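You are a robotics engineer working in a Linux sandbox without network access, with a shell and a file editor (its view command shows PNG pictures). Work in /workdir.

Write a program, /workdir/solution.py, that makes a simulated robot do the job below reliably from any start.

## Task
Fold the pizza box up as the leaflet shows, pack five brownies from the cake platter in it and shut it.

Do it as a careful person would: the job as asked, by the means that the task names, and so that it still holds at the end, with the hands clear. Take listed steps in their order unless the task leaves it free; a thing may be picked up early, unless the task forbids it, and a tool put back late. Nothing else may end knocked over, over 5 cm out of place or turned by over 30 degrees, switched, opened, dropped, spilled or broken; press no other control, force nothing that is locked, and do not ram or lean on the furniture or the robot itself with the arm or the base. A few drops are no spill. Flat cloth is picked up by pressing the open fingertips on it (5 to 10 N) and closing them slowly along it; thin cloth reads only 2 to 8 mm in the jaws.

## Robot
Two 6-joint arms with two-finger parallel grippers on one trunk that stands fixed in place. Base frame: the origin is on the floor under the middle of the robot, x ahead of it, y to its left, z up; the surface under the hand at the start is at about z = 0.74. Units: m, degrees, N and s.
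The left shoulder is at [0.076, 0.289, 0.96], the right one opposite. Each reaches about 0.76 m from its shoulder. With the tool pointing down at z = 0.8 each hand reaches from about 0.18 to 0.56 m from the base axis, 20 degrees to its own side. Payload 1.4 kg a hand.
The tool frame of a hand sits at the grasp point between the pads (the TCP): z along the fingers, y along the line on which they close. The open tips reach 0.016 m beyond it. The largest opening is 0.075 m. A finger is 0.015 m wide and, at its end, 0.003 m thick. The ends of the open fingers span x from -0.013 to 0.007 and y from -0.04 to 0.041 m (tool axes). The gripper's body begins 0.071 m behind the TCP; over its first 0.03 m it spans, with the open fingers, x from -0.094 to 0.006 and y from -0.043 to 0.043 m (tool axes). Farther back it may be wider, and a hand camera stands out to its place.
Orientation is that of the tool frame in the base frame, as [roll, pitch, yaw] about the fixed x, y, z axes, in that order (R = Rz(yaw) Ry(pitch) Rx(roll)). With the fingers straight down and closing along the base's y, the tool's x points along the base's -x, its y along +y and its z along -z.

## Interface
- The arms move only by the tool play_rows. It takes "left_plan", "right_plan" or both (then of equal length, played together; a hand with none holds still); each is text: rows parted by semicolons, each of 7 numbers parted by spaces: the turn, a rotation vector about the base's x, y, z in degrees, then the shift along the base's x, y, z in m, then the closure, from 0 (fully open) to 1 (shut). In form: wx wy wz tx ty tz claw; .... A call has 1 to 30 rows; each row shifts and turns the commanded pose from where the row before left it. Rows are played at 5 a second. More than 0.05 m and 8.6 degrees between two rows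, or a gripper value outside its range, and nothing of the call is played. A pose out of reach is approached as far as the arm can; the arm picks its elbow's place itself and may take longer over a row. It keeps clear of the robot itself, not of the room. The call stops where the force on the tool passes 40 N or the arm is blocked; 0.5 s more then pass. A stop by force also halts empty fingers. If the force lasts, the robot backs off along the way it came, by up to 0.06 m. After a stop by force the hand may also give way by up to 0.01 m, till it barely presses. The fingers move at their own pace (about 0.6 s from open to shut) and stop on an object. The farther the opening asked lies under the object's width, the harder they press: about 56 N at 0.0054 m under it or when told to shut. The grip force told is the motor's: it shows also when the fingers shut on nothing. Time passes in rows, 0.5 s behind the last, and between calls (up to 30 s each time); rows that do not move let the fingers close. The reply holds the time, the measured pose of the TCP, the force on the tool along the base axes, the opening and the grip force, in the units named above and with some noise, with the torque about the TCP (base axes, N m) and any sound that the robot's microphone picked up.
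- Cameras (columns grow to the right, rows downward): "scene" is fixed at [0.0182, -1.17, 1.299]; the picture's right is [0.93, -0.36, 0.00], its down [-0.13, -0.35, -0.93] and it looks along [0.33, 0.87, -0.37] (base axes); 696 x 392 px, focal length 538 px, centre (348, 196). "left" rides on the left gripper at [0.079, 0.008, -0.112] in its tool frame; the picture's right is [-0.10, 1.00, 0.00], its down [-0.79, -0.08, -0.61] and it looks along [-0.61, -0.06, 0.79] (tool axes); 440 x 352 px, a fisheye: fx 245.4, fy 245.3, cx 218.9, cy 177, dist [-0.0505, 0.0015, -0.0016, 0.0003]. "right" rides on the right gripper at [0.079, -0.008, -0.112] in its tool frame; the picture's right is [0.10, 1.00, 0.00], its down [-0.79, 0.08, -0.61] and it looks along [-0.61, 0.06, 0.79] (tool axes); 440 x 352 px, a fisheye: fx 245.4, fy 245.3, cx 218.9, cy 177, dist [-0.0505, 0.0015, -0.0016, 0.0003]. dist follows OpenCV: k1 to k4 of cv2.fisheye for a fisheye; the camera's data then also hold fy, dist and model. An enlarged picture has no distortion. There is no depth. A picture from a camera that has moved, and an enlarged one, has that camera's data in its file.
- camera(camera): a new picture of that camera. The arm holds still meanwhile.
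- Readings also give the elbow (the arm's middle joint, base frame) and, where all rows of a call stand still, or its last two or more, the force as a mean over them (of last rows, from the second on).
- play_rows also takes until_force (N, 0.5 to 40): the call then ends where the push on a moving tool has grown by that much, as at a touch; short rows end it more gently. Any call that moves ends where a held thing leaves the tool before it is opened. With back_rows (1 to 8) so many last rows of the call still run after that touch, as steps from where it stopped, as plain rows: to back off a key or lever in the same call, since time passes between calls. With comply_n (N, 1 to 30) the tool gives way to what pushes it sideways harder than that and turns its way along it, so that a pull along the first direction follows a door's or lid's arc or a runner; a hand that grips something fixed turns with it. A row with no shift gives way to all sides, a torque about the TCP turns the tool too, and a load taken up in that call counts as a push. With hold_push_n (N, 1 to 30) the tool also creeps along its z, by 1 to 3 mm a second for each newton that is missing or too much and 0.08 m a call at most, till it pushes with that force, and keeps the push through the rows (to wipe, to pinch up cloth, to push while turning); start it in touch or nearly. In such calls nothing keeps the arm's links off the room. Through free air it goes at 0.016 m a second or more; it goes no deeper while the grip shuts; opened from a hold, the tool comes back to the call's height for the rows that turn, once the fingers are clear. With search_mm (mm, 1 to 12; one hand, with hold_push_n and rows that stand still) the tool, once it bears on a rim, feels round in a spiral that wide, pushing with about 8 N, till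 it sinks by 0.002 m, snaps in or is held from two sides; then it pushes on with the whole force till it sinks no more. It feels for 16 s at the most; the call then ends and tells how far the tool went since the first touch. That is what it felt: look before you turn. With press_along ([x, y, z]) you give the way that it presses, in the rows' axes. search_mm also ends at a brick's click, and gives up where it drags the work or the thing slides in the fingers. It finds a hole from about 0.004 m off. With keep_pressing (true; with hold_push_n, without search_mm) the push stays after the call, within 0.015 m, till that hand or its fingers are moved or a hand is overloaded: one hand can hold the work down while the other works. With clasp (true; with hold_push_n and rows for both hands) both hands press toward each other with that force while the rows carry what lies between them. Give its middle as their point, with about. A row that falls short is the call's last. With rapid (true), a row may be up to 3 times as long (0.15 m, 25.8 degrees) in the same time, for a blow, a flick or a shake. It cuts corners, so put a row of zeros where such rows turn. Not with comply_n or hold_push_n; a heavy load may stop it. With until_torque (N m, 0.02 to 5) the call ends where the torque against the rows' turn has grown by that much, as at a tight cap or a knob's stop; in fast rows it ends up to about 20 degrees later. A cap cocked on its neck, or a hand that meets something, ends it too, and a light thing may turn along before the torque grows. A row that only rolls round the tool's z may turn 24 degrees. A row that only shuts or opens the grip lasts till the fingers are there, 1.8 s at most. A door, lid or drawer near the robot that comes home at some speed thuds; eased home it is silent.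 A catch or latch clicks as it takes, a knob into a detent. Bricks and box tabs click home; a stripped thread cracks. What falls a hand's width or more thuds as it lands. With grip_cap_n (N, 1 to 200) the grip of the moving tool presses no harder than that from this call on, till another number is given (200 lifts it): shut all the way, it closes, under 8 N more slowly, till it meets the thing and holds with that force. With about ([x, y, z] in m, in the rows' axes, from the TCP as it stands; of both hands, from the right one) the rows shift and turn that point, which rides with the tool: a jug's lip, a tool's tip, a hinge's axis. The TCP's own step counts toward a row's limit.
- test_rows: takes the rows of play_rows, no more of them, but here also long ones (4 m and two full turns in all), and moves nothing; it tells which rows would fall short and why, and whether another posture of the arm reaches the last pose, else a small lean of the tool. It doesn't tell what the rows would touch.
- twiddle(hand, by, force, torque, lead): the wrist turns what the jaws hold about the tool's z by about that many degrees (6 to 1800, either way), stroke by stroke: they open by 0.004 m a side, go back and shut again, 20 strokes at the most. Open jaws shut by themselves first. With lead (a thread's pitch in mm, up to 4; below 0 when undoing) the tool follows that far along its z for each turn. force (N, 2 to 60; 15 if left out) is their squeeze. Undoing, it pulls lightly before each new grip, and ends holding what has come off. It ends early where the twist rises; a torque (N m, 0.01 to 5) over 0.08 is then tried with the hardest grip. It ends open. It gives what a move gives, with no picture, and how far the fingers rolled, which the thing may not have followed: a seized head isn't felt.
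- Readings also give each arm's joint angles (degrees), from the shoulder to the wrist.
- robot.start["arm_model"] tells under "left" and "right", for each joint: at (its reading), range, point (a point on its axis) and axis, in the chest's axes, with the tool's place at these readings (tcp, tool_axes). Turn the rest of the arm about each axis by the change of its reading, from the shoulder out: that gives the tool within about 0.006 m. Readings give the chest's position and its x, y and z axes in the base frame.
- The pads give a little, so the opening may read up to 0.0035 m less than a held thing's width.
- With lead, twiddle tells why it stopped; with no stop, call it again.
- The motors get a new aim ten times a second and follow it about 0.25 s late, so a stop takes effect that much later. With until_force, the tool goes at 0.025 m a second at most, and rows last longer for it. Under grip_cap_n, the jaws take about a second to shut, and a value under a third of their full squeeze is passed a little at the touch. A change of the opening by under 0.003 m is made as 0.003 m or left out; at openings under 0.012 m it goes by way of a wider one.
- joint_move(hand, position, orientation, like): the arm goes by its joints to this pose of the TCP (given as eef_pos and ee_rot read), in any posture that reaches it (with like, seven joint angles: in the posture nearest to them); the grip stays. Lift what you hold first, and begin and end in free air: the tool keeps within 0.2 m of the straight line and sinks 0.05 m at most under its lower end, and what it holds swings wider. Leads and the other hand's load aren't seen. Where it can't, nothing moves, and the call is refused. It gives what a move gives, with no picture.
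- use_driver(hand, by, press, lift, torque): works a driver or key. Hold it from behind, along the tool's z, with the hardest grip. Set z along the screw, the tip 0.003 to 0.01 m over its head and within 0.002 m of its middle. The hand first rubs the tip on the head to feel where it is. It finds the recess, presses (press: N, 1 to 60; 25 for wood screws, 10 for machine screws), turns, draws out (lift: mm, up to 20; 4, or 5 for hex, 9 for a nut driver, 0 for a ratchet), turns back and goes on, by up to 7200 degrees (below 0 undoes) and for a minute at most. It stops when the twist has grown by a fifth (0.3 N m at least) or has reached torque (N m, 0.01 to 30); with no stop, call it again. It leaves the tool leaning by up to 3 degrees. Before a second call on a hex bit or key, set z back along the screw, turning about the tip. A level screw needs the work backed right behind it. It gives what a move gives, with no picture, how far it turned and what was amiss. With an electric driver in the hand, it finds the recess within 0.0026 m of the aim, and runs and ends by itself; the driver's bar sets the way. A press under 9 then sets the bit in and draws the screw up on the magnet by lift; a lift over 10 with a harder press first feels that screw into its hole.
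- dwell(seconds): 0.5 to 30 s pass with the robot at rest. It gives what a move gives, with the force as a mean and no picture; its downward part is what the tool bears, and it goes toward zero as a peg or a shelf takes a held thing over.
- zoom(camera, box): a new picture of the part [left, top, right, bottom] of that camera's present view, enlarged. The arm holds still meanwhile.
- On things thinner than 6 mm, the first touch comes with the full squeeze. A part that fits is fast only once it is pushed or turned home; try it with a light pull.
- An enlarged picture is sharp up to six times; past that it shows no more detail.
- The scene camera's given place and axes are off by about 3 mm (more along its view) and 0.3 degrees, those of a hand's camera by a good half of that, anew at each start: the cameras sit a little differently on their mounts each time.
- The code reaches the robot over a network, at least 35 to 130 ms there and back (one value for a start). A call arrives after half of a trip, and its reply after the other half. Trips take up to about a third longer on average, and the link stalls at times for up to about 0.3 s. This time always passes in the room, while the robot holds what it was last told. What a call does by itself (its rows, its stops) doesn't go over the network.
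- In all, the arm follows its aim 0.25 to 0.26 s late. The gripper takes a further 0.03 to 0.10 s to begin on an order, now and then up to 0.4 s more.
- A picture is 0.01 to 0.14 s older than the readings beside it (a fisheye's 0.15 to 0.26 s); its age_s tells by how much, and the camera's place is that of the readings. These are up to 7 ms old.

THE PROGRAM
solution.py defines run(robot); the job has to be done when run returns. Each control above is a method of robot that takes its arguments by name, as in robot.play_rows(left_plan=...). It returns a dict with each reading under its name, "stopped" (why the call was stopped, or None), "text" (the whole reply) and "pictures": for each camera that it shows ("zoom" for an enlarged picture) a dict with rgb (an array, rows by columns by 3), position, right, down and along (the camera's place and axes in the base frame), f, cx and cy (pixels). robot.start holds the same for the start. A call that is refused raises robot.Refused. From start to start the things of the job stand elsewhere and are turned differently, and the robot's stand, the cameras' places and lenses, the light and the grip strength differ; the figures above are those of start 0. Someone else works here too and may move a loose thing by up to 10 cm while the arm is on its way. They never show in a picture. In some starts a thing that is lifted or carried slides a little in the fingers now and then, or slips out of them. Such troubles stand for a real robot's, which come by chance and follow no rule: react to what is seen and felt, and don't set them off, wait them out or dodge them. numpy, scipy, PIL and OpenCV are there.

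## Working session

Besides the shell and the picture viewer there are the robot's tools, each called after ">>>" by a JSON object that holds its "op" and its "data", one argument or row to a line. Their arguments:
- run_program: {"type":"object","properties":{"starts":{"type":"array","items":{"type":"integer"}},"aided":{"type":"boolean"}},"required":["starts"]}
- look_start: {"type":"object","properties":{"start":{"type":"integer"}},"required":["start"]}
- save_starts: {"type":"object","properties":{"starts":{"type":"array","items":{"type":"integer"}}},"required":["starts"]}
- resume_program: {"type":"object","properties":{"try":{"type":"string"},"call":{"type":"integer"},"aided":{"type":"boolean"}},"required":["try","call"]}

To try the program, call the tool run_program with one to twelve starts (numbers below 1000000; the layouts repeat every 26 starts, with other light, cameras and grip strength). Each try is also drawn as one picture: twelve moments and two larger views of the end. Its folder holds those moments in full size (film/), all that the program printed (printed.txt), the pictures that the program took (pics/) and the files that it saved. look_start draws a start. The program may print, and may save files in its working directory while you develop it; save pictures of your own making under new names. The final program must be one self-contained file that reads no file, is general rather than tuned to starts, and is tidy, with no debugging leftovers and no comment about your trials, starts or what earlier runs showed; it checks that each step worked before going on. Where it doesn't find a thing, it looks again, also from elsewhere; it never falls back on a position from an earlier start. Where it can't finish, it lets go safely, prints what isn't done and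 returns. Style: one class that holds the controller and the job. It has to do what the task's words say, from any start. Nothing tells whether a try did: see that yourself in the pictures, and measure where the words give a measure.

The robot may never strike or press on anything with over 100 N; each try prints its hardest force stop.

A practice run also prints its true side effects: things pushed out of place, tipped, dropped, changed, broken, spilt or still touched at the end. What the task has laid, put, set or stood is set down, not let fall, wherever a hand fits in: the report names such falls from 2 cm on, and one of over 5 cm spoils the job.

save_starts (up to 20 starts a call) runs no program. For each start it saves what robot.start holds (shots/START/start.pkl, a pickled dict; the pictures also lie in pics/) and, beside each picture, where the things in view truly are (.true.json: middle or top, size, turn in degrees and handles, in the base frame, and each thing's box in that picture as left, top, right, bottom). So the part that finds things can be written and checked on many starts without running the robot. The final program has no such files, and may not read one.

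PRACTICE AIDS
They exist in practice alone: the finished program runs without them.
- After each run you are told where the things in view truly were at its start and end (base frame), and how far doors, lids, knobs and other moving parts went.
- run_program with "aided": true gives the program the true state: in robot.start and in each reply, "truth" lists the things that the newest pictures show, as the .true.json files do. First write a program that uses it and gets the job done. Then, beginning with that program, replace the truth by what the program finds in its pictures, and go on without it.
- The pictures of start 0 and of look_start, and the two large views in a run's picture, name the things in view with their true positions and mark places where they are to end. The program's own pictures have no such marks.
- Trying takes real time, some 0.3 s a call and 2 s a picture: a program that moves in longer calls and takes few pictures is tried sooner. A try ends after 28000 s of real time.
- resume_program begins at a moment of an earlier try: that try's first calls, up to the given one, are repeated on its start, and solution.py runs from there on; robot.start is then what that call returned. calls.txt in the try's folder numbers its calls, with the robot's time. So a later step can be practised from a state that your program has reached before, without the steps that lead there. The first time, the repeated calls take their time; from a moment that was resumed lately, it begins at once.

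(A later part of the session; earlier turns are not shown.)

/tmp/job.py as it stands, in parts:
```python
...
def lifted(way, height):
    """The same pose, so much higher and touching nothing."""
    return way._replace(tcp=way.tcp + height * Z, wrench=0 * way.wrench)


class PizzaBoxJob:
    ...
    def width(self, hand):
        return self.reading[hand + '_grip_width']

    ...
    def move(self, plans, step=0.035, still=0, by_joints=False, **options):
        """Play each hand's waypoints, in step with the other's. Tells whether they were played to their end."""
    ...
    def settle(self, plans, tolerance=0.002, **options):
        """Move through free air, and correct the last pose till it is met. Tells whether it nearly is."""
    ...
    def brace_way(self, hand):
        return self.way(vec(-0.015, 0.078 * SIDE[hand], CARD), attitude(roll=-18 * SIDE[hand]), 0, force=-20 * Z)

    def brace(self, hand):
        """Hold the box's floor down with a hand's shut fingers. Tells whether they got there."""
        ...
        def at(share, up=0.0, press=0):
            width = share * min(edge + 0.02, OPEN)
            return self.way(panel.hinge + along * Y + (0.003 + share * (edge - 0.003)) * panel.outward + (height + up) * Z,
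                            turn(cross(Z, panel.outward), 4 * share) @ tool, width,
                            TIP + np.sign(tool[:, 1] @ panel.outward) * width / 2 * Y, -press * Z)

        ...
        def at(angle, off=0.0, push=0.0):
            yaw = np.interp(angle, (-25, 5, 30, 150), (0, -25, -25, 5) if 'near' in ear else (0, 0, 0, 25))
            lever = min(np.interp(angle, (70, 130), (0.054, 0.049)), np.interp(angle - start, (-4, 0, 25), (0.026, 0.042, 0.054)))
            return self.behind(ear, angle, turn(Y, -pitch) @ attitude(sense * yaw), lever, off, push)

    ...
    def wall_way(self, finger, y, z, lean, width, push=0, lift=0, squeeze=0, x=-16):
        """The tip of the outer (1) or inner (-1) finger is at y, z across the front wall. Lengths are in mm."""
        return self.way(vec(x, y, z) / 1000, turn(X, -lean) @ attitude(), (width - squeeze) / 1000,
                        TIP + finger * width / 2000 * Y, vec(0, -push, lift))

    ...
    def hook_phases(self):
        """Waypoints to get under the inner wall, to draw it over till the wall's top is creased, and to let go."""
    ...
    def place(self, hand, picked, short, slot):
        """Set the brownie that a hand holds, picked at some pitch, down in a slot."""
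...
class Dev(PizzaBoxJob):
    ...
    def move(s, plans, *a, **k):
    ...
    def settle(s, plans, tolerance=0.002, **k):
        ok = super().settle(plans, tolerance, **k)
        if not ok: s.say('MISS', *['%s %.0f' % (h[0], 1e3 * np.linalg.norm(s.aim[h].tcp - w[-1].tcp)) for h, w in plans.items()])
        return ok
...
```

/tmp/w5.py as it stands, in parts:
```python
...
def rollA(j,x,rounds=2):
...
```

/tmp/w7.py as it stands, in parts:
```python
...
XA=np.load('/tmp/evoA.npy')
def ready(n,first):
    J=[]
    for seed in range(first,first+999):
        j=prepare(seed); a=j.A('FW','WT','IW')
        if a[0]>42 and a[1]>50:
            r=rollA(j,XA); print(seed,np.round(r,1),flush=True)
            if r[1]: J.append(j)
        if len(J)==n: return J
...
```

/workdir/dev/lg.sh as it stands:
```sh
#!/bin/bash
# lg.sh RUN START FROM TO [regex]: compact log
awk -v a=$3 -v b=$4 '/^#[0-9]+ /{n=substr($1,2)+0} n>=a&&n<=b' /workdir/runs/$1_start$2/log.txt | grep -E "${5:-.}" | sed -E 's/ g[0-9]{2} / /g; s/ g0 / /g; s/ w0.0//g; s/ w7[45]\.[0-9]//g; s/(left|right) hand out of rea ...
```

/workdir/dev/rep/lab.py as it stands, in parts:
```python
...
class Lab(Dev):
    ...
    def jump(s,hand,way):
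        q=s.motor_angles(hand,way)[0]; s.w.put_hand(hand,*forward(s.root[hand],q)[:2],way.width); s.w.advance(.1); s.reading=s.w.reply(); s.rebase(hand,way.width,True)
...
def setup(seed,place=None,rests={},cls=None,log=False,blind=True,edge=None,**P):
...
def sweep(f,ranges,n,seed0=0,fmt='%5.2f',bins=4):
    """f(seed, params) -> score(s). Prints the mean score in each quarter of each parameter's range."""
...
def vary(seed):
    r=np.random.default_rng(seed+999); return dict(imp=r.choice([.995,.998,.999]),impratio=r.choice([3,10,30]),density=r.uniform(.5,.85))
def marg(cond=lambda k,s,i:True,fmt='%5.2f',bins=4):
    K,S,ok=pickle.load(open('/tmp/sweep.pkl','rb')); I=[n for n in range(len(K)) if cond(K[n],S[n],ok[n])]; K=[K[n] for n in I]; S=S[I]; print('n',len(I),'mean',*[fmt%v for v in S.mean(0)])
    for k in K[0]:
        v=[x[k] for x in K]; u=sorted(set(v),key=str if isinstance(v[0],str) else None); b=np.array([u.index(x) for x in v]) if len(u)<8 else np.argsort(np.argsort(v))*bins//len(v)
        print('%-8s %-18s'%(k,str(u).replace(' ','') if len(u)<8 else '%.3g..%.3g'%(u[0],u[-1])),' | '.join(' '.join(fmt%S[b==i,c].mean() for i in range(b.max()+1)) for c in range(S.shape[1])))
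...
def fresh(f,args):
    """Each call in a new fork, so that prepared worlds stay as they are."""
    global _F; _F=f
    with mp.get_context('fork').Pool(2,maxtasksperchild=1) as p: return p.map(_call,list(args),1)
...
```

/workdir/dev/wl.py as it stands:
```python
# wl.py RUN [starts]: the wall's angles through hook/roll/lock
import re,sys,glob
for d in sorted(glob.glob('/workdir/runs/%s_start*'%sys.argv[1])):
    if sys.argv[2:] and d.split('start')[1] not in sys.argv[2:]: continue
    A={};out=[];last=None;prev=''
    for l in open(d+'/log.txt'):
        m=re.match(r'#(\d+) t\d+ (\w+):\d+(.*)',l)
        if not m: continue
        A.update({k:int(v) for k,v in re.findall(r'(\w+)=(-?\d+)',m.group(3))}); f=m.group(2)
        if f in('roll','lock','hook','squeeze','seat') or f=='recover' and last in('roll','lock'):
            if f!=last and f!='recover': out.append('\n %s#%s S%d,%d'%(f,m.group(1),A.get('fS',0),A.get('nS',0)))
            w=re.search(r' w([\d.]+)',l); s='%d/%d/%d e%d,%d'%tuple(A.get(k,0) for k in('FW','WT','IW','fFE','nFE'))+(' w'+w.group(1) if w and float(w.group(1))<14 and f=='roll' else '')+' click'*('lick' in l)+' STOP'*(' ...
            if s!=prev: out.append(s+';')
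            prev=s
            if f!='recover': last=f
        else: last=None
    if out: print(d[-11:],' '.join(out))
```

View /tmp/a.png

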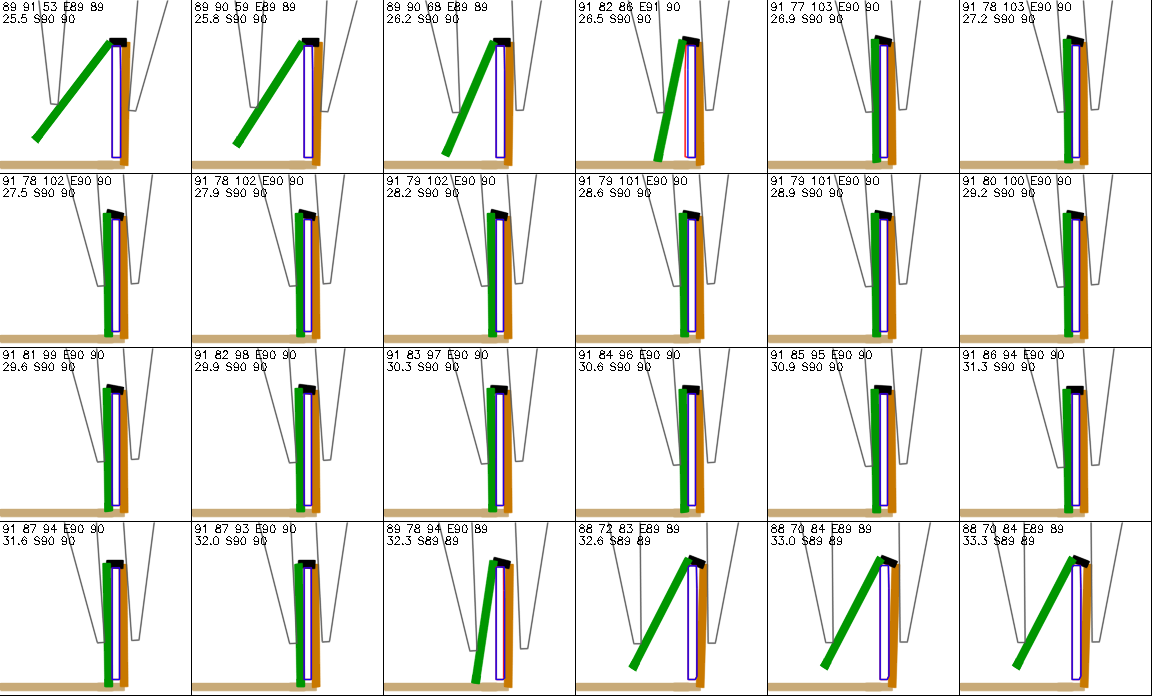

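```bash
cd /workdir; cat > /tmp/w9.py <<'E'
exec(open("/tmp/w7.py").read().rsplit("if __na"+"me__",1)[0])
def seat(j,k):
    p0=j.w.place(); at=lambda *w: j.wall_way(-1,*w,x=-8); t=j.w.t; l0=k['lean0']
    ok=j.move({'left':[at(78,k['z0'],l0,24,-1,-k['p0']),at(91,k['z0'],l0,14,-k['push']/2,-k['p0'])._replace(width=.003)]},step=.008,still=3,grip_cap_n=k['cap'])
    a0=j.A('FW','WT','IW')
    ok=ok and j.move({'left':[at(93,k['z0']-3,l0,12,-k['push']*.7,-k['press']*.6)._replace(width=0),at(93,k['z0']-8,k['lean1'],12,-k['push'],-k['press'])._replace(width=0)]},step=.008,still=3)
    a=j.A('FW','WT','IW'); w=j.width('left')
    return sum(j.w.clicked)/2,a[1]>84 and a.sum()>267,a0[1]/100,a[1]/100,(a.sum()-200)/100,ok,w*100,np.abs(j.w.place()-p0)@[100,100,.2]
if __name__=='__main__':
    J=ready(14,300); r=np.random.default_rng(1); R=dict(z0=(16,30),lean0=(-2,14),lean1=(-10,10),cap=(10,34),push=(-2,8),press=(12,30),p0=(2,12))
    K=[{k:r.uniform(*v) for k,v in R.items()} for _ in range(560)]; S=np.array(fresh(lambda i:seat(J[i%14],K[i]),range(len(K))),float)
    pickle.dump((K,S,list(range(len(K)))),open('/tmp/sweep.pkl','wb')); print('click good WT0 WT tot ok w moved'); marg(fmt='%4.2f'); print(np.round([S[i::14,1].mean() for i in range(14)],1))
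E
time python3 /tmp/w9.py
```

```text
300 [-0.   0.  86.7 28.4 -0.1 95.1  0.  13.3]
301 [ 2.5  1.  90.5 89.3 52.3 92.5  0.  13.3]
302 [-0.1  0.  86.7 30.  -0.  98.6  0.  13.7]
305 [ -0.6   0.   91.   48.5  50.5 140.7   1.   20. ]
307 [  2.3   1.   89.4  89.7  53.6 106.9   0.   13.5]
308 [  1.4   1.   87.9  78.7  68.2 129.2   1.   20.2]
309 [ 2.5  1.  90.  89.9 54.  95.   0.  13.3]
311 [ 2.4  1.  89.7 88.2 59.3 97.8  0.  13.1]
312 [-0.   0.  85.6 30.8  0.4 96.8  0.  13.5]
313 [  2.    1.   88.5  82.6  71.3 105.1   1.   19.8]
316 [-0.1  0.  86.3 29.7  0.2 99.8  0.  13.5]
317 [ -0.5   0.   85.6  10.9  99.6 131.8   1.   19.6]
318 [  1.7   1.   88.4  70.5  86.5 109.4   1.   19.6]
319 [ 2.4  1.  88.7 89.3 58.6 98.6  0.  13.3]
320 [ -0.4   0.   87.3  33.9  78.1 132.5   1.   20. ]
322 [ -0.1   0.   87.4  28.3   1.2 100.4   0.   13.5]
323 [ 2.4  1.  90.2 88.1 59.1 99.4  0.  13.3]
324 [ 2.5  1.  90.4 87.2 56.1 95.4  0.  13.7]
325 [  2.3   1.   90.1  87.2  61.8 105.6   0.   13.3]
327 [ -0.5   0.   89.   21.8  87.6 131.6   1.   20. ]
329 [ 2.5  1.  89.7 89.  57.6 92.2  0.  13.5]
330 [  2.    1.   88.7  85.9  66.7 107.4   1.   19.8]
331 [ 2.4  1.  90.5 89.3 58.5 99.7  0.  13.3]
click good WT0 WT tot ok w moved
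n 560 mean 0.60 0.46 0.83 0.85 0.67 0.96 1.23 0.09
z0       16..30             0.67 0.58 0.57 0.56 | 0.53 0.46 0.46 0.39 | 0.83 0.83 0.82 0.83 | 0.85 0.85 0.85 0.84 | 0.68 0.67 0.67 0.67 | 0.96 0.94 0.96 0.99 | 1.19 1.25 1.24 1.23 | 0.09 0.09 0.10 0.07
lean0    -1.96..14          0.88 0.66 0.51 0.34 | 0.64 0.54 0.44 0.24 | 0.85 0.83 0.80 0.82 | 0.88 0.85 0.84 0.82 | 0.69 0.68 0.67 0.66 | 0.96 0.94 0.98 0.96 | 1.16 1.21 1.24 1.30 | 0.08 0.08 0.07 0.11
lean1    -9.91..10          0.67 0.74 0.71 0.27 | 0.53 0.64 0.65 0.03 | 0.83 0.83 0.83 0.82 | 0.84 0.85 0.87 0.83 | 0.70 0.70 0.67 0.63 | 0.98 0.96 0.91 0.99 | 1.38 1.07 1.08 1.38 | 0.08 0.08 0.12 0.07
cap      10..34             0.43 0.60 0.65 0.71 | 0.30 0.43 0.48 0.64 | 0.81 0.83 0.83 0.83 | 0.83 0.85 0.85 0.86 | 0.65 0.67 0.68 0.69 | 0.97 0.97 0.95 0.95 | 1.36 1.24 1.19 1.11 | 0.05 0.06 0.10 0.13
push     -2..7.99           0.53 0.63 0.58 0.65 | 0.39 0.47 0.46 0.53 | 0.82 0.83 0.82 0.83 | 0.84 0.85 0.84 0.85 | 0.66 0.68 0.68 0.68 | 0.96 0.97 0.95 0.96 | 1.28 1.20 1.22 1.20 | 0.05 0.05 0.09 0.16
press    12.1..30           0.54 0.61 0.61 0.62 | 0.43 0.47 0.44 0.51 | 0.83 0.83 0.83 0.83 | 0.84 0.85 0.85 0.85 | 0.67 0.68 0.67 0.67 | 0.96 0.99 0.97 0.92 | 1.24 1.21 1.22 1.23 | 0.09 0.09 0.06 0.10
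p0       2..12              0.56 0.54 0.63 0.66 | 0.40 0.43 0.50 0.51 | 0.83 0.83 0.83 0.83 | 0.84 0.85 0.85 0.85 | 0.67 0.67 0.67 0.68 | 0.96 0.98 0.94 0.96 | 1.22 1.22 1.22 1.24 | 0.10 0.07 0.08 0.10
[0.  0.5 0.3 0.4 0.6 0.6 0.6 0.5 0.5 0.2 0.6 0.4 0.5 0.6]
real	7m17.632s
user	12m48.418s
sys	0m8.989s
```

```bash
cd /workdir; cat > /tmp/m.py <<'E'
exec(open('/workdir/dev/rep/lab.py').read())
print('click good WT0 WT tot ok w moved')
marg(lambda k,s,i: k['lean0']<4 and -7<k['lean1']<4 and i%14,fmt='%4.2f',bins=3)
E
python3 /tmp/m.py; python3 dev/wl.py 054 0 4 | cut -c1-200 | head -70
```

```text
click good WT0 WT tot ok w moved
n 110 mean 0.92 0.85 0.86 0.88 0.70 0.95 1.02 0.10
z0       16.3..30           0.89 1.00 0.86 | 0.81 0.95 0.81 | 0.86 0.87 0.84 | 0.88 0.89 0.87 | 0.70 0.70 0.70 | 0.92 0.92 1.00 | 1.03 1.00 1.04 | 0.10 0.15 0.03
lean0    -1.96..3.99        0.89 0.95 0.92 | 0.84 0.89 0.83 | 0.82 0.88 0.87 | 0.87 0.89 0.88 | 0.70 0.70 0.70 | 0.92 0.97 0.94 | 1.01 1.03 1.03 | 0.07 0.08 0.14
lean1    -6.97..3.98        0.89 0.89 0.97 | 0.84 0.86 0.86 | 0.87 0.85 0.85 | 0.87 0.88 0.89 | 0.71 0.70 0.69 | 1.00 0.97 0.86 | 1.11 1.00 0.95 | 0.10 0.04 0.15
cap      10.4..33.8         0.81 0.97 0.97 | 0.68 0.92 0.97 | 0.82 0.87 0.89 | 0.87 0.88 0.89 | 0.68 0.71 0.71 | 0.95 0.92 0.97 | 1.06 1.01 1.00 | 0.06 0.10 0.13
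push     -1.92..7.99        0.86 0.89 1.00 | 0.81 0.81 0.94 | 0.85 0.85 0.88 | 0.87 0.88 0.89 | 0.69 0.70 0.70 | 0.97 0.95 0.92 | 1.04 0.99 1.03 | 0.05 0.06 0.18
press    12.3..29.9         0.86 0.92 0.97 | 0.84 0.86 0.86 | 0.86 0.85 0.86 | 0.88 0.88 0.88 | 0.70 0.70 0.70 | 0.95 1.00 0.89 | 1.04 1.02 1.01 | 0.08 0.08 0.13
p0       2.03..12           0.89 0.89 0.97 | 0.86 0.81 0.89 | 0.85 0.85 0.87 | 0.88 0.88 0.88 | 0.70 0.69 0.70 | 0.97 0.92 0.94 | 1.05 1.03 0.99 | 0.12 0.07 0.11
/054_start0 
 hook#277 S78,82 0/10/0 e79,79; 49/29/11 e79,79; 48/88/12 e79,79; 22/43/2 e79,79; 
 roll#286 S78,81 84/71/10 e104,99; 86/88/13 e110,102; 86/88/15 e110,102; 86/84/22 e108,99; 86/81/26 e107,94; 86/77/34 e105,89; 87/69/48 e103,89; 87/67/55 e99,89; 87/83/55 e89,89; 88/86/60 e89,89; 89/8
 roll#309 S78,82 80/40/56 e97,91; 89/38/64 e109,103; 91/35/71 e111,105; 88/72/84 e89,89; 88/72/78 e89,89; 88/72/80 e89,89; 89/78/91 e89,89; 90/70/110 e89,89 w8.3; 52/49/60 e81,81; 
 lock#325 S82,82 63/47/64 e96,96; 63/52/68 e94,94; 52/49/60 e82,81; 
 lock#333 S82,82 63/47/65 e98,97; 63/51/69 e95,94; 52/49/60 e82,81; 
 lock#341 S82,82 64/48/64 e98,98; 64/49/71 e96,96; 52/49/60 e82,81; 
 roll#352 S82,82 77/42/56 e96,87; 84/37/67 e105,95; 88/66/94 e90,90; 87/66/81 e90,90; 87/66/84 e90,90; 89/73/98 e90,90; 90/70/110 e90,90 w8.6; 53/49/62 e82,82; 
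 lock#367 S82,83 61/47/65 e94,94; 62/50/70 e94,94; 52/49/62 e82,82; 
 lock#375 S83,83 
 lock#381 S83,83 61/51/69 e92,91; 61/51/69 e91,90; 52/49/62 e82,82; 
 roll#404 S82,83 73/44/57 e86,86; 73/46/57 e86,86; 73/47/57 e86,86; 71/49/57 e86,86; 71/51/57 e86,86; 70/53/56 e86,86; 70/54/54 e86,86; 61/66/52 e88,88; 62/61/58 e88,88; 62/59/60 e89,90 w0.0; 62/59/60
 roll#423 S82,82 77/41/58 e96,87; 82/39/69 e102,92; 88/65/92 e90,90; 86/62/80 e90,90; 88/65/84 e90,90; 89/69/99 e90,90; 90/70/110 e90,90 w8.6; 53/48/62 e82,82; 
 lock#438 S82,83 61/48/64 e94,94; 63/51/69 e94,94; 52/49/62 e82,82; 
 lock#446 S83,83 60/47/64 e93,92; 64/48/72 e96,95; 52/48/62 e82,82; 
 lock#454 S83,83 62/47/66 e96,96; 62/51/69 e94,93; 52/49/62 e82,82; 
 roll#470 S83,83 79/42/62 e97,89; 84/48/83 e89,89; 86/54/85 e89,89; 88/64/87 e89,89; 88/71/97 e89,89; 90/69/111 e89,89 w8.3; 53/48/63 e82,82; 
 lock#483 S83,83 62/51/69 e92,91; 62/51/69 e91,90; 52/49/63 e82,82; 
 lock#490 S83,83 
 lock#496 S83,83 52/48/63 e82,82;
/054_start4 
 hook#249 S80,81 0/12/0 e79,78; 50/31/11 e79,78; 52/84/13 e79,78; 24/41/2 e79,78; 
 roll#258 S79,78 
 roll#264 S79,78 
 roll#270 S79,77 79/71/11 e98,98; 84/78/14 e107,108; 80/89/19 e103,103; 80/82/30 e103,103; 80/77/37 e101,101; 82/71/46 e100,100; 82/69/51 e98,98; 86/67/76 e89,89; 86/71/76 e89,89; 90/77/90 e91,90; 90/
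 lock#290 S81,81 51/47/61 e80,80; 60/45/65 e92,92; 66/48/72 e97,96; 51/48/61 e80,80; 
 lock#300 S81,81 26/49/61 e77,78; 0/56/77 e77,78; 14/48/61 e77,78; 
 lock#313 S80,81 14/49/65 e77,78; 3/56/75 e77,78; 15/48/61 e77,78; 
 roll#328 S80,81 35/40/54 e79,78; 39/42/54 e79,78; 39/43/45 e79,78; 63/30/20 e81,81; 79/14/9 e86,86 w6.7; 38/34/31 e79,78; 
 lock#347 S76,76 
 lock#353 S76,76 1/34/31 e79,78; 16/34/31 e79,78; 
 lock#361 S76,76 16/34/31 e79,76; 12/34/31 e79,59; 15/34/31 e79,61; 
 roll#374 S76,79 27/65/49 e71,78; 1/50/49 e71,78; 11/54/49 e71,78; 14/68/54 e71,78; 13/43/43 e71,78; 16/41/41 e71,78; 16/45/41 e71,78; 14/51/34 e71,78 w2.5; 27/41/34 e71,78; 
 roll#392 S79,76 80/41/49 e101,98; 93/34/58 e120,117; 93/34/60 e120,117; 93/34/61 e120,117; 93/36/61 e120,117; 92/36/61 e120,117; 92/38/63 e120,117; 90/30/76 e117,114; 87/68/83 e89,89; 89/75/95 e89,89
 lock#410 S79,81 52/42/62 e80,80; 63/50/70 e96,95; 63/50/70 e94,94; 52/42/62 e80,80; 
 lock#416 S80,81 66/42/67 e101,100; 69/42/78 e97,96; 52/42/62 e80,80; 
 lock#424 S80,81 52/42/63 e80,80; 66/42/66 e100,99; 70/43/78 e97,96; 52/42/62 e80,80;
```

```bash
cd /workdir; cat > /tmp/w10.py <<'E'
exec(open("/tmp/w7.py").read().rsplit("if __na"+"me__",1)[0])
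def prep(seed,k):
    r=np.random.default_rng(seed); u=r.uniform; E=k['E']
    j=setup(seed,(.37+u(-.015,.015),u(-.03,.03),u(-3,3)),dict(fS=k['S']+u(-2,2),nS=k['S']+u(-2,2),fFE=E+u(-4,4),nFE=E+u(-4,4),fBE=88,nBE=88,FW=0,WT=u(10,18),IW=2),edge=.58,
            mu_card=k['mu_card'],mu_pad=k['mu_pad'],fw=k['fw'],moment=k['moment'],band=u(.06,.12),**vary(seed))
    j.jump('right',lifted(j.brace_way('right'),.02)); j.jump('left',lifted(j.hook_phases()[0][1],.01)); j.brace('right')
    above,rise,over,away=j.hook_phases(); at=partial(j.wall_way,-1,x=-8); d=k['d']
    j.settle({'left':above[1:]},.002); j.move({'left':rise[:-3]+[at(186-d*.7,54-d*.7,-5,0,2,-.5),at(161-d*.2,75-d,-20,0,1.6,-1),at(132+d*.2,82-d,-24,0,1.3,-1)]},step=.012)
    j.move({'left':[at(112+d*.5,78-d*.8,-24,0,1.2,-1.3),at(101+d*.6,74-d*.6,-15,0,1.2,-1.8)]},step=.012); return j
def f(seed,k):
    j=prep(seed,k); a=j.A('FW','WT','IW'); hooked=a[0]>42 and a[1]>45
    x=XA.copy(); x[:2,0]+=k['e']*.7; x[:2,1]-=k['e']*.7
    r=rollA(j,x); lost=r[2]+r[3]+r[4]<135
    return hooked,r[1],lost,r[5]>120
if __name__=='__main__':
    sweep(f,dict(E=(50,88),S=(70,86),mu_card=(.3,.65),mu_pad=(.75,1.1),fw=(.62,.85),moment=(.8,1.15),d=(-2,14),e=(-2,8)),260,1000,fmt='%4.2f')
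E
time python3 /tmp/w10.py
```

```text
n 260 of 260 mean 0.50 0.62 0.26 0.16 404s
E        (50,88)            0.41 0.55 0.52 0.53 | 0.67 0.63 0.57 0.59 | 0.28 0.27 0.22 0.27 | 0.08 0.17 0.24 0.16
S        (70,86)            0.48 0.52 0.51 0.51 | 0.36 0.72 0.75 0.65 | 0.29 0.17 0.23 0.35 | 0.48 0.16 0.00 0.00
mu_card  (0.3,0.65)         0.52 0.56 0.41 0.53 | 0.72 0.68 0.68 0.41 | 0.28 0.29 0.24 0.23 | 0.03 0.04 0.16 0.41
mu_pad   (0.75,1.1)         0.51 0.49 0.45 0.57 | 0.51 0.57 0.58 0.79 | 0.32 0.33 0.32 0.10 | 0.15 0.16 0.12 0.21
fw       (0.62,0.85)        0.46 0.56 0.45 0.55 | 0.74 0.61 0.55 0.57 | 0.19 0.20 0.32 0.32 | 0.12 0.24 0.14 0.16
moment   (0.8,1.15)         0.39 0.39 0.61 0.61 | 0.60 0.54 0.62 0.71 | 0.36 0.34 0.23 0.14 | 0.04 0.18 0.20 0.23
d        (-2,14)            0.59 0.75 0.45 0.25 | 0.46 0.72 0.75 0.61 | 0.41 0.14 0.18 0.27 | 0.17 0.16 0.14 0.17
e        (-2,8)             0.53 0.36 0.57 0.53 | 0.66 0.57 0.64 0.59 | 0.26 0.30 0.17 0.32 | 0.16 0.12 0.24 0.11
real	6m44.488s
user	13m15.463s
sys	0m0.780s
```

```bash
cd /workdir; for n in 0 4 13 9 15 2 22 6 1 20; do grep -h "twist_sid" runs/058_start$n/log.txt | grep -v SEE | grep "S=1[0-9][0-9]" | cut -c1-130 | sed "s/^/$n /"; done; W=150 dev/lg.sh 057 6 140 262 "S=" | cut -c1-140
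```

```text
0 #41 t81 twist_sid:1075 B379,4,-14.0 tilt2 nS=144 nBE=-14 nFE=-14 fS=2 |r -76,3,21 w2.5 g56 F0,-0,4 
0 #75 t146 twist_sid:1075 B378,9,0.0 fS=144 fBE=-14 fFE=-14 |r 70,2,26 w3.6 g56 F0,-0,4 
4 #64 t123 twist_sid:1075 B388,8,-15.0 tilt4 nS=144 nBE=-21 nFE=-21 BW=1 fS=4 fBE=1 |r -89,1,14 w2.2 g53 F-1,-1,4 
4 #65 t126 twist_sid:1076 B351,14,-15.0 tilt50 nS=142 nBE=-17 nFE=-17 BW=-2 fS=1 |r -97,2,10 w2.2 g53 F1,1,1 
4 #99 t191 twist_sid:1075 B378,10,3.0 tilt1 fS=143 fBE=-12 fFE=-12 |r 71,-37,24 w3.6 g52 F-1,-1,6 
13 #51 t100 twist_sid:1075 B386,-9,14.0 tilt5 nS=143 nFE=-13 nBE=-13 BW=1 fS=4 |l -75,-3,21 w2.4 g55 F0,-0,4 
13 #99 t181 twist_sid:1075 B372,4,0.0 fS=114 |r 75,1,35 w2.0 g55 F-2,0,3  right hand out of reach, approached as far as the arm can: 
13 #119 t215 twist_sid:1075 B394,1,-3.0 tilt5 fS=143 fFE=-11 fBE=-11 |l 75,34,28 w2.6 g55 F-2,1,6 
9 #74 t139 twist_sid:1075 B371,3,-4.0 tilt2 fS=145 fFE=-15 fBE=-16 nS=2 |l 83,30,20 w2.7 g60 F-2,-1,5 
9 #100 t191 twist_sid:1075 B351,-9,7.0 tilt4 nS=143 nFE=-13 FW=-0 nBE=-13 |l -65,-3,34 w2.4 g59 F-2,2,3 
15 #44 t88 twist_sid:1075 B379,2,-14.0 tilt3 nS=144 nBE=-14 nFE=-14 fS=3 |r -67,4,30 w2.5 g54 F-1,-0,4 
15 #94 t173 twist_sid:1075 B369,-9,-1.0 fS=111 |l 76,-5,37 w2.2 g54 F0,-2,2  left hand out of reach, approached as far as the arm can
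15 #108 t194 twist_sid:1075 B376,-5,-2.0 tilt2 fS=144 fFE=-13 fBE=-13 |l 71,31,28 w3.2 g54 F-1,-0,5 
2 #53 t92 twist_sid:1075 B361,8,3.0 tilt2 fS=145 fBE=-15 fFE=-14 nS=2 |r 84,-31,21 w3.2 g50 F-2,0,6 
2 #110 t198 twist_sid:1075 B367,10,-13.0 tilt3 nS=145 nBE=-15 nFE=-15 |r -75,4,23 w2.8 g50 F-2,-1,5 
22 #52 t96 twist_sid:1075 B336,-10,-3.0 tilt2 fS=145 fFE=-17 fBE=-17 nS=2 |l 88,-6,16 w2.8 g60 F-0,-1,6 
22 #141 t250 twist_sid:1075 B336,40,-8.0 tilt4 nFE=-5 nS=141 FW=2 nBE=-9 BW=-2 |l -79,70,26 w3.9 g60 F-4,2,9 
6 #53 t98 twist_sid:1075 B354,5,0.0 fS=146 fBE=-18 fFE=-18 |r 90,4,21 w4.9 g60 F-3,-2,8 
6 #87 t164 twist_sid:1075 B352,-3,-6.0 tilt2 nS=144 nFE=-14 |r -67,38,25 w2.3 g60 F0,-1,4 
1 #46 t87 twist_sid:1075 B389,2,0.0 fS=144 fFE=-14 fBE=-14 |l 70,33,25 w3.5 g56 F-2,0,4 
1 #70 t128 twist_sid:1075 B362,7,-4.0 nS=143 nBE=-13 nFE=-13 |r -62,4,25 w3.2 g55 F-1,-0,4 
20 #73 t137 twist_sid:1075 B373,-5,13.0 tilt3 nS=140 nFE=-10 nBE=-10 FW=1 fS=3 fFE=1 |l -84,2,15 w3.2 g50 F-1,1,11 
20 #129 t248 twist_sid:1075 B369,-14,-3.0 tilt1 fS=143 fFE=-12 fBE=-12 |l 71,30,27 w3.6 g50 F-0,1,5 
#145 grip_side B363,-4,-10.0 nS=46 |r -113,66,12 w32.0 F-3,-4,16 
#146 grip_side B361,-3,-10.0 nS=87 |r -97,68,17 w3.1 F-1,-2,7 
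#148 take_alon B356,-2,-9.0 nS=86 |r -105,68,18 w3.1 F1,1,3 
#149 twist_sid B347,1,-8.0 tilt2 nS=144 nFE=-14 |r -84,70,17 w2.6 F-1,-1,4 
#150 twist_sid B346,0,-7.0 nS=90 nFE=-4 |r -97,72,19 w2.1 F0,-0,5 
#151 release nS=76 |r -101,65,93 w29.9 F0,-0,-1 
MARK stage2 #152 fBE=-5 nS=76 fS=76 fFE=-5 nFE=-4
MARK stage3 #196 fBE=-5 nS=76 fS=76 WT=15 IW=3 fFE=-5 nFE=-4
#203 fold_ear fBE=164 fS=71 |r 86,-53,38 F-2,-2,0 
#209 fold_ear nBE=166 nS=67 |r -91,-53,34 F0,-0,1 
#219 grip_side B349,-8,-7.0 fS=90 |r 97,-69,21 w2.6 F1,-0,0 
#223 release fS=77 |r 96,-70,105 w29.9 F0,-1,-0 
#233 fold_ear fFE=166 fS=68 |l 91,53,37 F-1,1,0 
#244 grip_side B333,0,-1.0 fS=89 |l 97,36,17 w2.6 F2,0,0 
#247 take_alon B342,1,-7.0 fS=88 |l 107,28,16 w2.1 F-2,2,1 
#248 release fS=77 |l 95,37,97 w29.9 F-0,-0,-0 
#258 fold_ear nFE=169 nS=66 |l -95,55,34 F1,-0,0 
MARK stage4 #260 nBE=86 fBE=86 nS=66 fS=77 WT=15 IW=3 fFE=87 nFE=87
MARK end #260 nBE=86 fBE=86 nS=66 fS=77 WT=15 IW=3 fFE=87 nFE=87
```

```bash
cd /workdir; cat > /tmp/m.py <<'E'
exec(open('/workdir/dev/rep/lab.py').read())
print('hooked good lost drag')
marg(lambda k,s,i: s[0]>0,fmt='%4.2f',bins=3)
E
python3 /tmp/m.py; sed -i 's/sweep(f,.*/sweep(f,dict(E=(30,66),S=(73,79),mu_card=(.4,.65),mu_pad=(.8,1.1),fw=(.62,.85),moment=(.85,1.15),d=(2,8),e=(0,6)),200,2000,fmt="%4.2f")/' /tmp/w10.py; (python3 /tmp/w10.py > /tmp/w10.out 2>&1 &) ; ls runs/057_start6; cat src/i_shut.py
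```

```text
hooked good lost drag
n 131 mean 1.00 0.82 0.03 0.23
E        50.1..87.9         1.00 1.00 1.00 | 0.89 0.77 0.79 | 0.02 0.05 0.02 | 0.16 0.30 0.23
S        70.3..85.9         1.00 1.00 1.00 | 0.57 0.93 0.95 | 0.02 0.02 0.05 | 0.59 0.09 0.00
mu_card  0.3..0.649         1.00 1.00 1.00 | 0.95 0.93 0.56 | 0.02 0.02 0.05 | 0.05 0.14 0.51
mu_pad   0.756..1.1         1.00 1.00 1.00 | 0.77 0.84 0.84 | 0.05 0.02 0.02 | 0.20 0.20 0.28
fw       0.622..0.849       1.00 1.00 1.00 | 0.82 0.80 0.84 | 0.07 0.02 0.00 | 0.18 0.27 0.23
moment   0.804..1.15        1.00 1.00 1.00 | 0.89 0.75 0.81 | 0.07 0.02 0.00 | 0.09 0.32 0.28
d        -1.55..13.8        1.00 1.00 1.00 | 0.77 0.86 0.81 | 0.09 0.00 0.00 | 0.23 0.16 0.30
e        -1.99..7.93        1.00 1.00 1.00 | 0.84 0.80 0.81 | 0.05 0.00 0.05 | 0.25 0.25 0.19
calls.txt
film
film.png
log.txt
pics
pics.pkl
printed.txt
snaps.pkl
solution.py
trace.pkl

    # ------------------------------------------------------------ shutting the lid

    def shut_phases(self, across, pitch, raised=88):
        """Waypoints to get under the lid, to stand it up, to ease off, to lead the wings and then the flap in,
        to press the lid down near its front edge and to come away."""
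        rest, at = self.angle('back wall'), partial(self.lid_way, across, pitch)
        return [[at(rest, 0, 0.27, 72, 0.03), at(rest, 0, 0.165, 72, 0.022)],
                [at(*step, push=1) for step in ((rest + 8, 0, 0.165, 72), *self.RISE)],
                [at(90, 9, 0.14, 64, push=0.5)],
                [at(*step, push=2) for step in ((92, 28, 0.13, 58), (92, 42, 0.12, 50), (92, 55, 0.11, 40))],
                [at(*step, push=3) for step in ((raised + 2, 66, 0.105, 32), (raised, 76, 0.1, 27))]
                + [at(raised, 90, 0.1, 22, push=push) for push in (4, 8)],
                [at(90, 90, 0.1, 20, push=2), at(90, 90, 0.1, 18, 0.012), at(90, 90, 0.165, 12, 0.014)]
                + [at(90, 90, 0.165, 12, push=push) for push in (0, 5, 12)],
                [at(90, 90, 0.165, 12, off) for off in (0.004, 0.03, 0.12)]]

    def backstop(self, *steps):
        """Move the shut fingers of the left hand in front of the front wall, by steps of y and z in mm."""
        self.settle({'left': [self.wall_way(0, y, z, 35, 0) for y, z in steps]}, 0.004, step=0.02)

    def lower_lid(self):
        """Push the lid over with the right hand, while the left one keeps the box from tipping and sliding."""
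        choice = self.easiest([Choice(60 * abs(across) + 0.1 * pitch, 'right', partial(self.lid_path, across, pitch))
                               for across, pitch in product((0, 0.025, 0.05, -0.03, -0.06), (0, 12, 24))], False)
        self.park('right')
        self.take_box(28, 0.03)
        self.hold_still(12, 28)
        under, rise, ease, wings, _, press, away = self.shut_phases(*choice.phases.args)
        self.glide('right', lifted(under[0], 0.12))
        self.settle({'right': under}, 0.005)
        self.move({'right': rise + ease}, step=0.016, still=1)
        self.leave_box(28, 0.03)
        self.backstop((125, 70), (112, 27))
        self.move({'left': [self.wall_way(0, 106, 27, 35, 0)]}, step=0.01)
        for raised in (88, 82, 76):
            self.move({'right': wings}, step=0.012, still=1)
            flap = self.shut_phases(*choice.phases.args, raised)[4]
            self.move({'right': flap}, step=0.01, still=4)
            if self.in_box('right', TIP)[0][2] < 0.066:
                break
            self.move({'right': flap[1::-1]}, step=0.014)
            wings = wings[-1:]
        self.backstop((135, 50), (230, 150))
        self.move({'right': press}, step=0.014, still=3)
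        self.settle({'right': away}, 0.03, step=0.012)
        self.disturb(0.008, 3)

    def lid_path(self, across, pitch):
        return [way for phase in self.shut_phases(across, pitch) for way in (phase[0], phase[-1])]

    def shut(self):
        self.lower_lid()
        self.park('right')
        for hinge in ('back wall', 'far wing', 'near wing', 'flap'):
            self.expect(hinge, 90, 3)
        self.inspect({'lid': (80, 14)})
        if self.angle('back wall') + self.angle('lid') < 171:
            raise GiveUp('the lid does not stay shut')

    # ------------------------------------------------------------ the whole job

    def retire(self):
        """Let go of the box and take both hands out of the way."""
        self.move({'right': [self.aim['right']._replace(width=OPEN, wrench=np.zeros(6))]} if self.holding else
                  {hand: [self.aim[hand]] for hand in HANDS}, still=1, grip_cap_n=200)
        if self.holding:
            self.settle({'right': [lifted(self.aim['right'], 0.05)]}, 0.03)
            self.park('right')
            self.reset(TILT, 0, 0)
            self.leave_box()
        self.let_go()
        for hand in HANDS:
            self.park(hand)

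    def steps(self):
        return [('find the blank and the brownies', self.survey), ('fold the sides up', self.fold_sides),
                ('lift the edge of the inner wall', self.lift_inner_wall), ('fold the ears in', self.fold_ears),
                ('roll the front wall over the ears', self.fold_front_wall),
                ('crease the back wall, the wings and the flap', self.fold_lid), ('pack five brownies', self.pack),
                ('shut the lid', self.shut)]

    def run(self):
        steps = self.steps()
        try:
            while steps:
                steps[0][1]()
                del steps[0]
        except (GiveUp, self.robot.Refused) as trouble:
            print('Stopped: %s. Not done: %s.' % (trouble, '; '.join(name for name, _ in steps)))
        self.retire()
```

```bash
cd /workdir; cat src/b_see.py | sed -n 1,175p
```

```text
class GiveUp(Exception):
    """The job cannot be carried on."""


Way = namedtuple('Way', 'tcp tool width wrench')                # a waypoint: true pose, opening, push on the world
Choice = namedtuple('Choice', 'cost hand phases')               # one way to do a step; phases() gives lists of waypoints


def stack(ways):
    return Way(*map(np.array, zip(*ways)))


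def lifted(way, height):
    """The same pose, so much higher and touching nothing."""
    return way._replace(tcp=way.tcp + height * Z, wrench=0 * way.wrench)


class PizzaBoxJob:
    """Estimates where the box and the hands truly are, moves the soft arms, and does the job."""

    def __init__(self, robot):
        self.robot, self.reading = robot, robot.start
        self.root = {hand: vec(0.06, y, 0) + robot.start['chest position'] for hand, y in zip(HANDS, (0.3, -0.3))}
        self.state = np.zeros(TILT + 1)
        self.state[BOX] = 0.4, 0, 0
        self.spread = np.diag(np.r_[ARM_SPREAD, ARM_SPREAD, 0.2, 0.2, 0.5, [0.003] * len(HINGES), WOBBLE_SPREAD, 0] ** 2)
        self.sighted, self.loose, self.clicks, self.holding = set(), [], 0, False
        self.table_edge = self.platter_edge = None
        self.lag, self.shy = {hand: np.zeros(6) for hand in HANDS}, dict.fromkeys(HANDS, 0.003)
        self.aim, self.command, self.joints, self.bracing = {}, {}, {}, set()
        for hand in HANDS:
            self.rebase(hand, self.width(hand), stopped=True)

    # ------------------------------------------------------------ where things are

    def width(self, hand):
        return self.reading[hand + '_grip_width']

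    def read_pose(self, hand):
        return (np.array(self.reading[hand + '_eef_pos']),
                Rotation.from_euler('xyz', self.reading[hand + '_ee_rot'], degrees=True).as_matrix())

    def true_pose(self, hand, state=None, loaded=False):
        """The TCP's pose in the base frame, with the arm's errors taken out of the reading."""
        errors = (self.state if state is None else state)[ARM[hand]]
        q = inverse(self.root[hand], *self.read_pose(hand))[0]
        jacobian, weight = forward(self.root[hand], q)[2:4]
        q = q + errors[:6] + errors[6:12] * weight
        if loaded:
            q = q + FLEX * jacobian.T @ np.r_[self.reading[hand + '_contact_force'], self.reading[hand + '_ft_torque']] / STIFFNESS
        return forward(self.root[hand] + errors[12:15], q)[:2]

    def box_frame(self, state=None):
        x, y, yaw, tilt = (self.state if state is None else state)[np.r_[BOX, TILT]]
        level = spin(yaw * Z)
        axes = level @ spin(-tilt * X)
        return vec(x, y, TABLE) + (level - axes) @ (0.103 * Y), axes

    def in_box(self, hand, tip):
        """Where a point of the tool is in the box frame, and the tool's orientation there."""
        tcp, tool = self.true_pose(hand, loaded=True)
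        origin, axes = self.box_frame()
        return (tcp + tool @ tip - origin) @ axes, axes.T @ tool

    def angle(self, hinge):
        return np.degrees(self.state[FOLDS][HINGES.index(hinge)])

    def doubt(self, hinge):
        index = FOLDS.start + HINGES.index(hinge)
        return np.degrees(np.sqrt(self.spread[index, index]))

    def reset(self, index, value, spread):
        """Put a fresh guess in the place of a part of the state."""
        index = np.atleast_1d(np.arange(len(self.state))[index])
        self.state[index] = value
        self.spread[index, :] = self.spread[:, index] = 0
        self.spread[index, index] = np.square(spread)

    def expect(self, hinge, degrees, spread):
        self.reset(FOLDS.start + HINGES.index(hinge), np.radians(degrees), np.radians(spread))

    def disturb(self, shift=0.006, degrees=2):
        """The box has been touched and may have slid by about so much."""
        self.spread[BOX, BOX] += np.diag(vec(shift, shift, np.radians(degrees)) ** 2)
        self.spread[FOLDS, FOLDS] += np.diag(np.radians(1.5 * (self.state[FOLDS] > 0.1)) ** 2)

    def mount(self, hand, picture, state):
        """The camera's place and axes in the tool frame."""
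        tcp, tool = self.read_pose(hand)
        errors = state[ARM[hand]]
        axes = tool.T @ np.stack([picture['right'], picture['down'], picture['along']], 1)
        return (picture['position'] - tcp) @ tool + errors[15:18], spin(errors[18:21]) @ axes

    def eye(self, hand, picture, state):
        """The camera's place and axes in the base frame."""
        tcp, tool = self.true_pose(hand, state, loaded=np.any(self.aim[hand].wrench))
        place, axes = self.mount(hand, picture, state)
        return tcp + tool @ place + state[WOBBLE][:3], spin(state[WOBBLE][3:]) @ tool @ axes

    def eye_in_box(self, hand, picture, state):
        place, axes = self.eye(hand, picture, state)
        origin, box = self.box_frame(state)
        return (place - origin) @ box, box.T @ axes

    def slopes(self, function, state, hand):
        """Derivatives of a function of the state, by the entries that bear on this hand's camera."""
        value = function(state)
        result = np.zeros((len(value), len(state)))
        for index in np.r_[ARM[hand], BOX, WOBBLE, TILT]:
            nudged = state.copy()
            nudged[index] += 1e-5
            result[:, index] = (function(nudged) - value) / 1e-5
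        return result

    def solve(self, state, slopes, misses, weights):
        """One step of the iterated Kalman filter: the state and spread that explain the misses at state."""
        information = slopes.T @ (slopes * weights[:, None])
        spread = np.linalg.solve(np.eye(len(state)) + self.spread @ information, self.spread)
        step = spread @ (slopes.T @ (weights * (misses + slopes @ (state - self.state))))
        return self.state + step, (spread + spread.T) / 2

    def learn_fingertips(self, hand, picture):
        """Calibrate the camera's mount on the two fingertips, if both are seen against the card."""
        tips = np.array([[0.0058, side * (self.width(hand) / 2 + 0.002), 0.0148] for side in (-1, 1)])

        def pixels(state):
            place, axes = self.mount(hand, picture, state)
            return project(picture, (tips - place) @ axes).ravel()

        planes = colour_planes(picture['rgb'])
        found = [find_fingertip(planes, pixel) for pixel in pixels(self.state).reshape(2, 2)]
        if all(pixel is not None for pixel in found):
            misses = np.ravel(found) - pixels(self.state)
            if np.abs(misses).max() < 11:
                self.state, self.spread = self.solve(self.state, self.slopes(pixels, self.state, hand), misses,
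                                                     1 / vec(2, 1, 2, 1) ** 2)

    def fit(self, hand, picture, state, reaches):
        """Fit the box's outline to a picture, from a first guess: state, spread, share and count of matches."""
        planes = colour_planes(picture['rgb'])
        spread = self.spread
        for reach in reaches:
            place, axes = self.eye_in_box(hand, picture, state)
            shape = fold_blank(state[FOLDS])
            panel, point, aside, along, bare = outline_from(shape, place)
            panel, point, aside, along = panel[bare], point[bare], aside[bare], along[bare]
            pixel = project(picture, (point - place) @ axes)
            gradient = np.stack([project(picture, (point + 1e-5 * e - place) @ axes) - pixel for e in np.eye(3)], -1) / 1e-5
            normal = np.einsum('nij,nj->ni', gradient, along)[:, ::-1] * [-1, 1]
            normal *= (np.sign(np.einsum('ni,nij,nj->n', normal, gradient, aside)) / np.linalg.norm(normal, axis=1))[:, None]
            offset, found, clear = find_edges(planes, pixel, normal, reach)
            if found.sum() < 12:
                return state, spread, 0, 0
            pull = np.einsum('ni,nij->nj', normal, gradient)[found]
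            panel, point, offset = panel[found], point[found], offset[found]

            def pose(trial):
                moved, turned = self.eye_in_box(hand, picture, trial)
                return np.r_[moved, rotvec_of(turned @ axes.T)]

            slopes = -np.c_[pull, cross(point - place, pull)] @ self.slopes(pose, state, hand)
            for number, hinge in enumerate(HINGES):
                rotation, shift = shape[0][number + 1], shape[1][number + 1]
                swing = cross(rotation @ cross(PANELS[hinge].outward, Z), point - rotation @ PANELS[hinge].hinge - shift)
                slopes[:, FOLDS.start + number] = (pull * swing).sum(1) * MOVED_BY[panel, number]
            better = state
            for _ in range(3):
                left = offset - slopes @ (better - state)
                weights = 1 / (1 + (left / (reach / 4)) ** 2) / max(1.2, reach / 2) ** 2
                better, spread = self.solve(state, slopes, offset, weights)
            state = better
        matches = np.sum(np.abs(left) < 1.5)
        return state, spread, matches / max(np.sum(clear | found), 1), matches
```

```bash
sleep 200; cat /tmp/w10.out; python3 /tmp/m.py; cd /workdir; grep -h "hook" runs/054_start{0,4,9,13,1,2}/log.txt 2>/dev/null | grep -v SEE | cut -c1-120 | head -30
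```

```text
hooked good lost drag
n 131 mean 1.00 0.82 0.03 0.23
E        50.1..87.9         1.00 1.00 1.00 | 0.89 0.77 0.79 | 0.02 0.05 0.02 | 0.16 0.30 0.23
S        70.3..85.9         1.00 1.00 1.00 | 0.57 0.93 0.95 | 0.02 0.02 0.05 | 0.59 0.09 0.00
mu_card  0.3..0.649         1.00 1.00 1.00 | 0.95 0.93 0.56 | 0.02 0.02 0.05 | 0.05 0.14 0.51
mu_pad   0.756..1.1         1.00 1.00 1.00 | 0.77 0.84 0.84 | 0.05 0.02 0.02 | 0.20 0.20 0.28
fw       0.622..0.849       1.00 1.00 1.00 | 0.82 0.80 0.84 | 0.07 0.02 0.00 | 0.18 0.27 0.23
moment   0.804..1.15        1.00 1.00 1.00 | 0.89 0.75 0.81 | 0.07 0.02 0.00 | 0.09 0.32 0.28
d        -1.55..13.8        1.00 1.00 1.00 | 0.77 0.86 0.81 | 0.09 0.00 0.00 | 0.23 0.16 0.30
e        -1.99..7.93        1.00 1.00 1.00 | 0.84 0.80 0.81 | 0.05 0.00 0.05 | 0.25 0.25 0.19
#277 t488 hook:1208  |l -11,218,8 w0.0 g43 F-0,-0,0 
#278 t489 hook:1208  |l -10,219,7 w0.0 g43 F-0,0,0 
#279 t490 hook:1208  |l -6,221,10 w0.0 g44 F-0,0,-2 
#280 t495 hook:1208 IW=11 WT=29 FW=49 |l -7,143,92 w0.0 g43 F-1,4,3 
#281 t497 hook:1209 IW=12 WT=88 FW=48 nS=81 |l -7,114,64 w33.8 g0 F1,1,2 
#282 t499 hook:1210 IW=2 WT=43 FW=22 |l -4,176,123 w29.5 g0 F-1,-1,-1 
#249 t429 hook:1208  |l -10,221,8 w0.0 g40 F-0,0,1 
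#250 t430 hook:1208  |l -11,220,6 w0.0 g40 F1,-0,0 
#251 t431 hook:1208  |l -7,220,11 w0.0 g40 F0,1,-0 
#252 t435 hook:1208 IW=11 WT=31 FW=50 |l -6,141,93 w0.0 g40 F-2,3,2 
#253 t438 hook:1209 IW=13 WT=84 FW=52 nS=78 |l -5,112,66 w33.9 g0 F1,1,2 
#254 t440 hook:1210 IW=2 WT=41 FW=24 |l -5,175,126 w30.8 g0 F-0,0,-0 
#275 t487 hook:1208  |l -12,219,9 w0.0 g45 F-1,1,0 
#276 t488 hook:1208  |l -10,220,6 w0.0 g45 F1,1,-1 
#277 t489 hook:1208  |l -7,221,12 w0.0 g45 F-1,0,-0 
#278 t494 hook:1208 IW=12 WT=35 FW=45 |l -6,146,91 w0.0 g45 F0,5,3 
#279 t496 hook:1209 WT=87 FW=49 nFE=84 fFE=90 |l -7,116,66 w33.6 g0 F1,1,2 
#280 t498 hook:1210 IW=1 WT=44 FW=22 nFE=81 fFE=81 |l -5,176,124 w29.6 g0 F1,-0,-1 
#413 t748 hook:1208  |l -13,217,6 w0.0 g42 F0,-0,-0 
#414 t750 hook:1208  |l -10,220,8 w0.0 g42 F-0,-1,0 
#415 t750 hook:1208  |l -8,219,8 w0.0 g42 F-0,1,-0 
#416 t755 hook:1208 IW=11 WT=25 FW=48 |l -7,147,93 w0.0 g42 F-3,4,3 
#417 t757 hook:1209 IW=12 WT=85 |l -7,115,65 w33.6 g0 F1,1,2 
#418 t759 hook:1210 IW=2 WT=42 FW=22 |l -4,175,124 w29.6 g0 F-0,0,-0 
```

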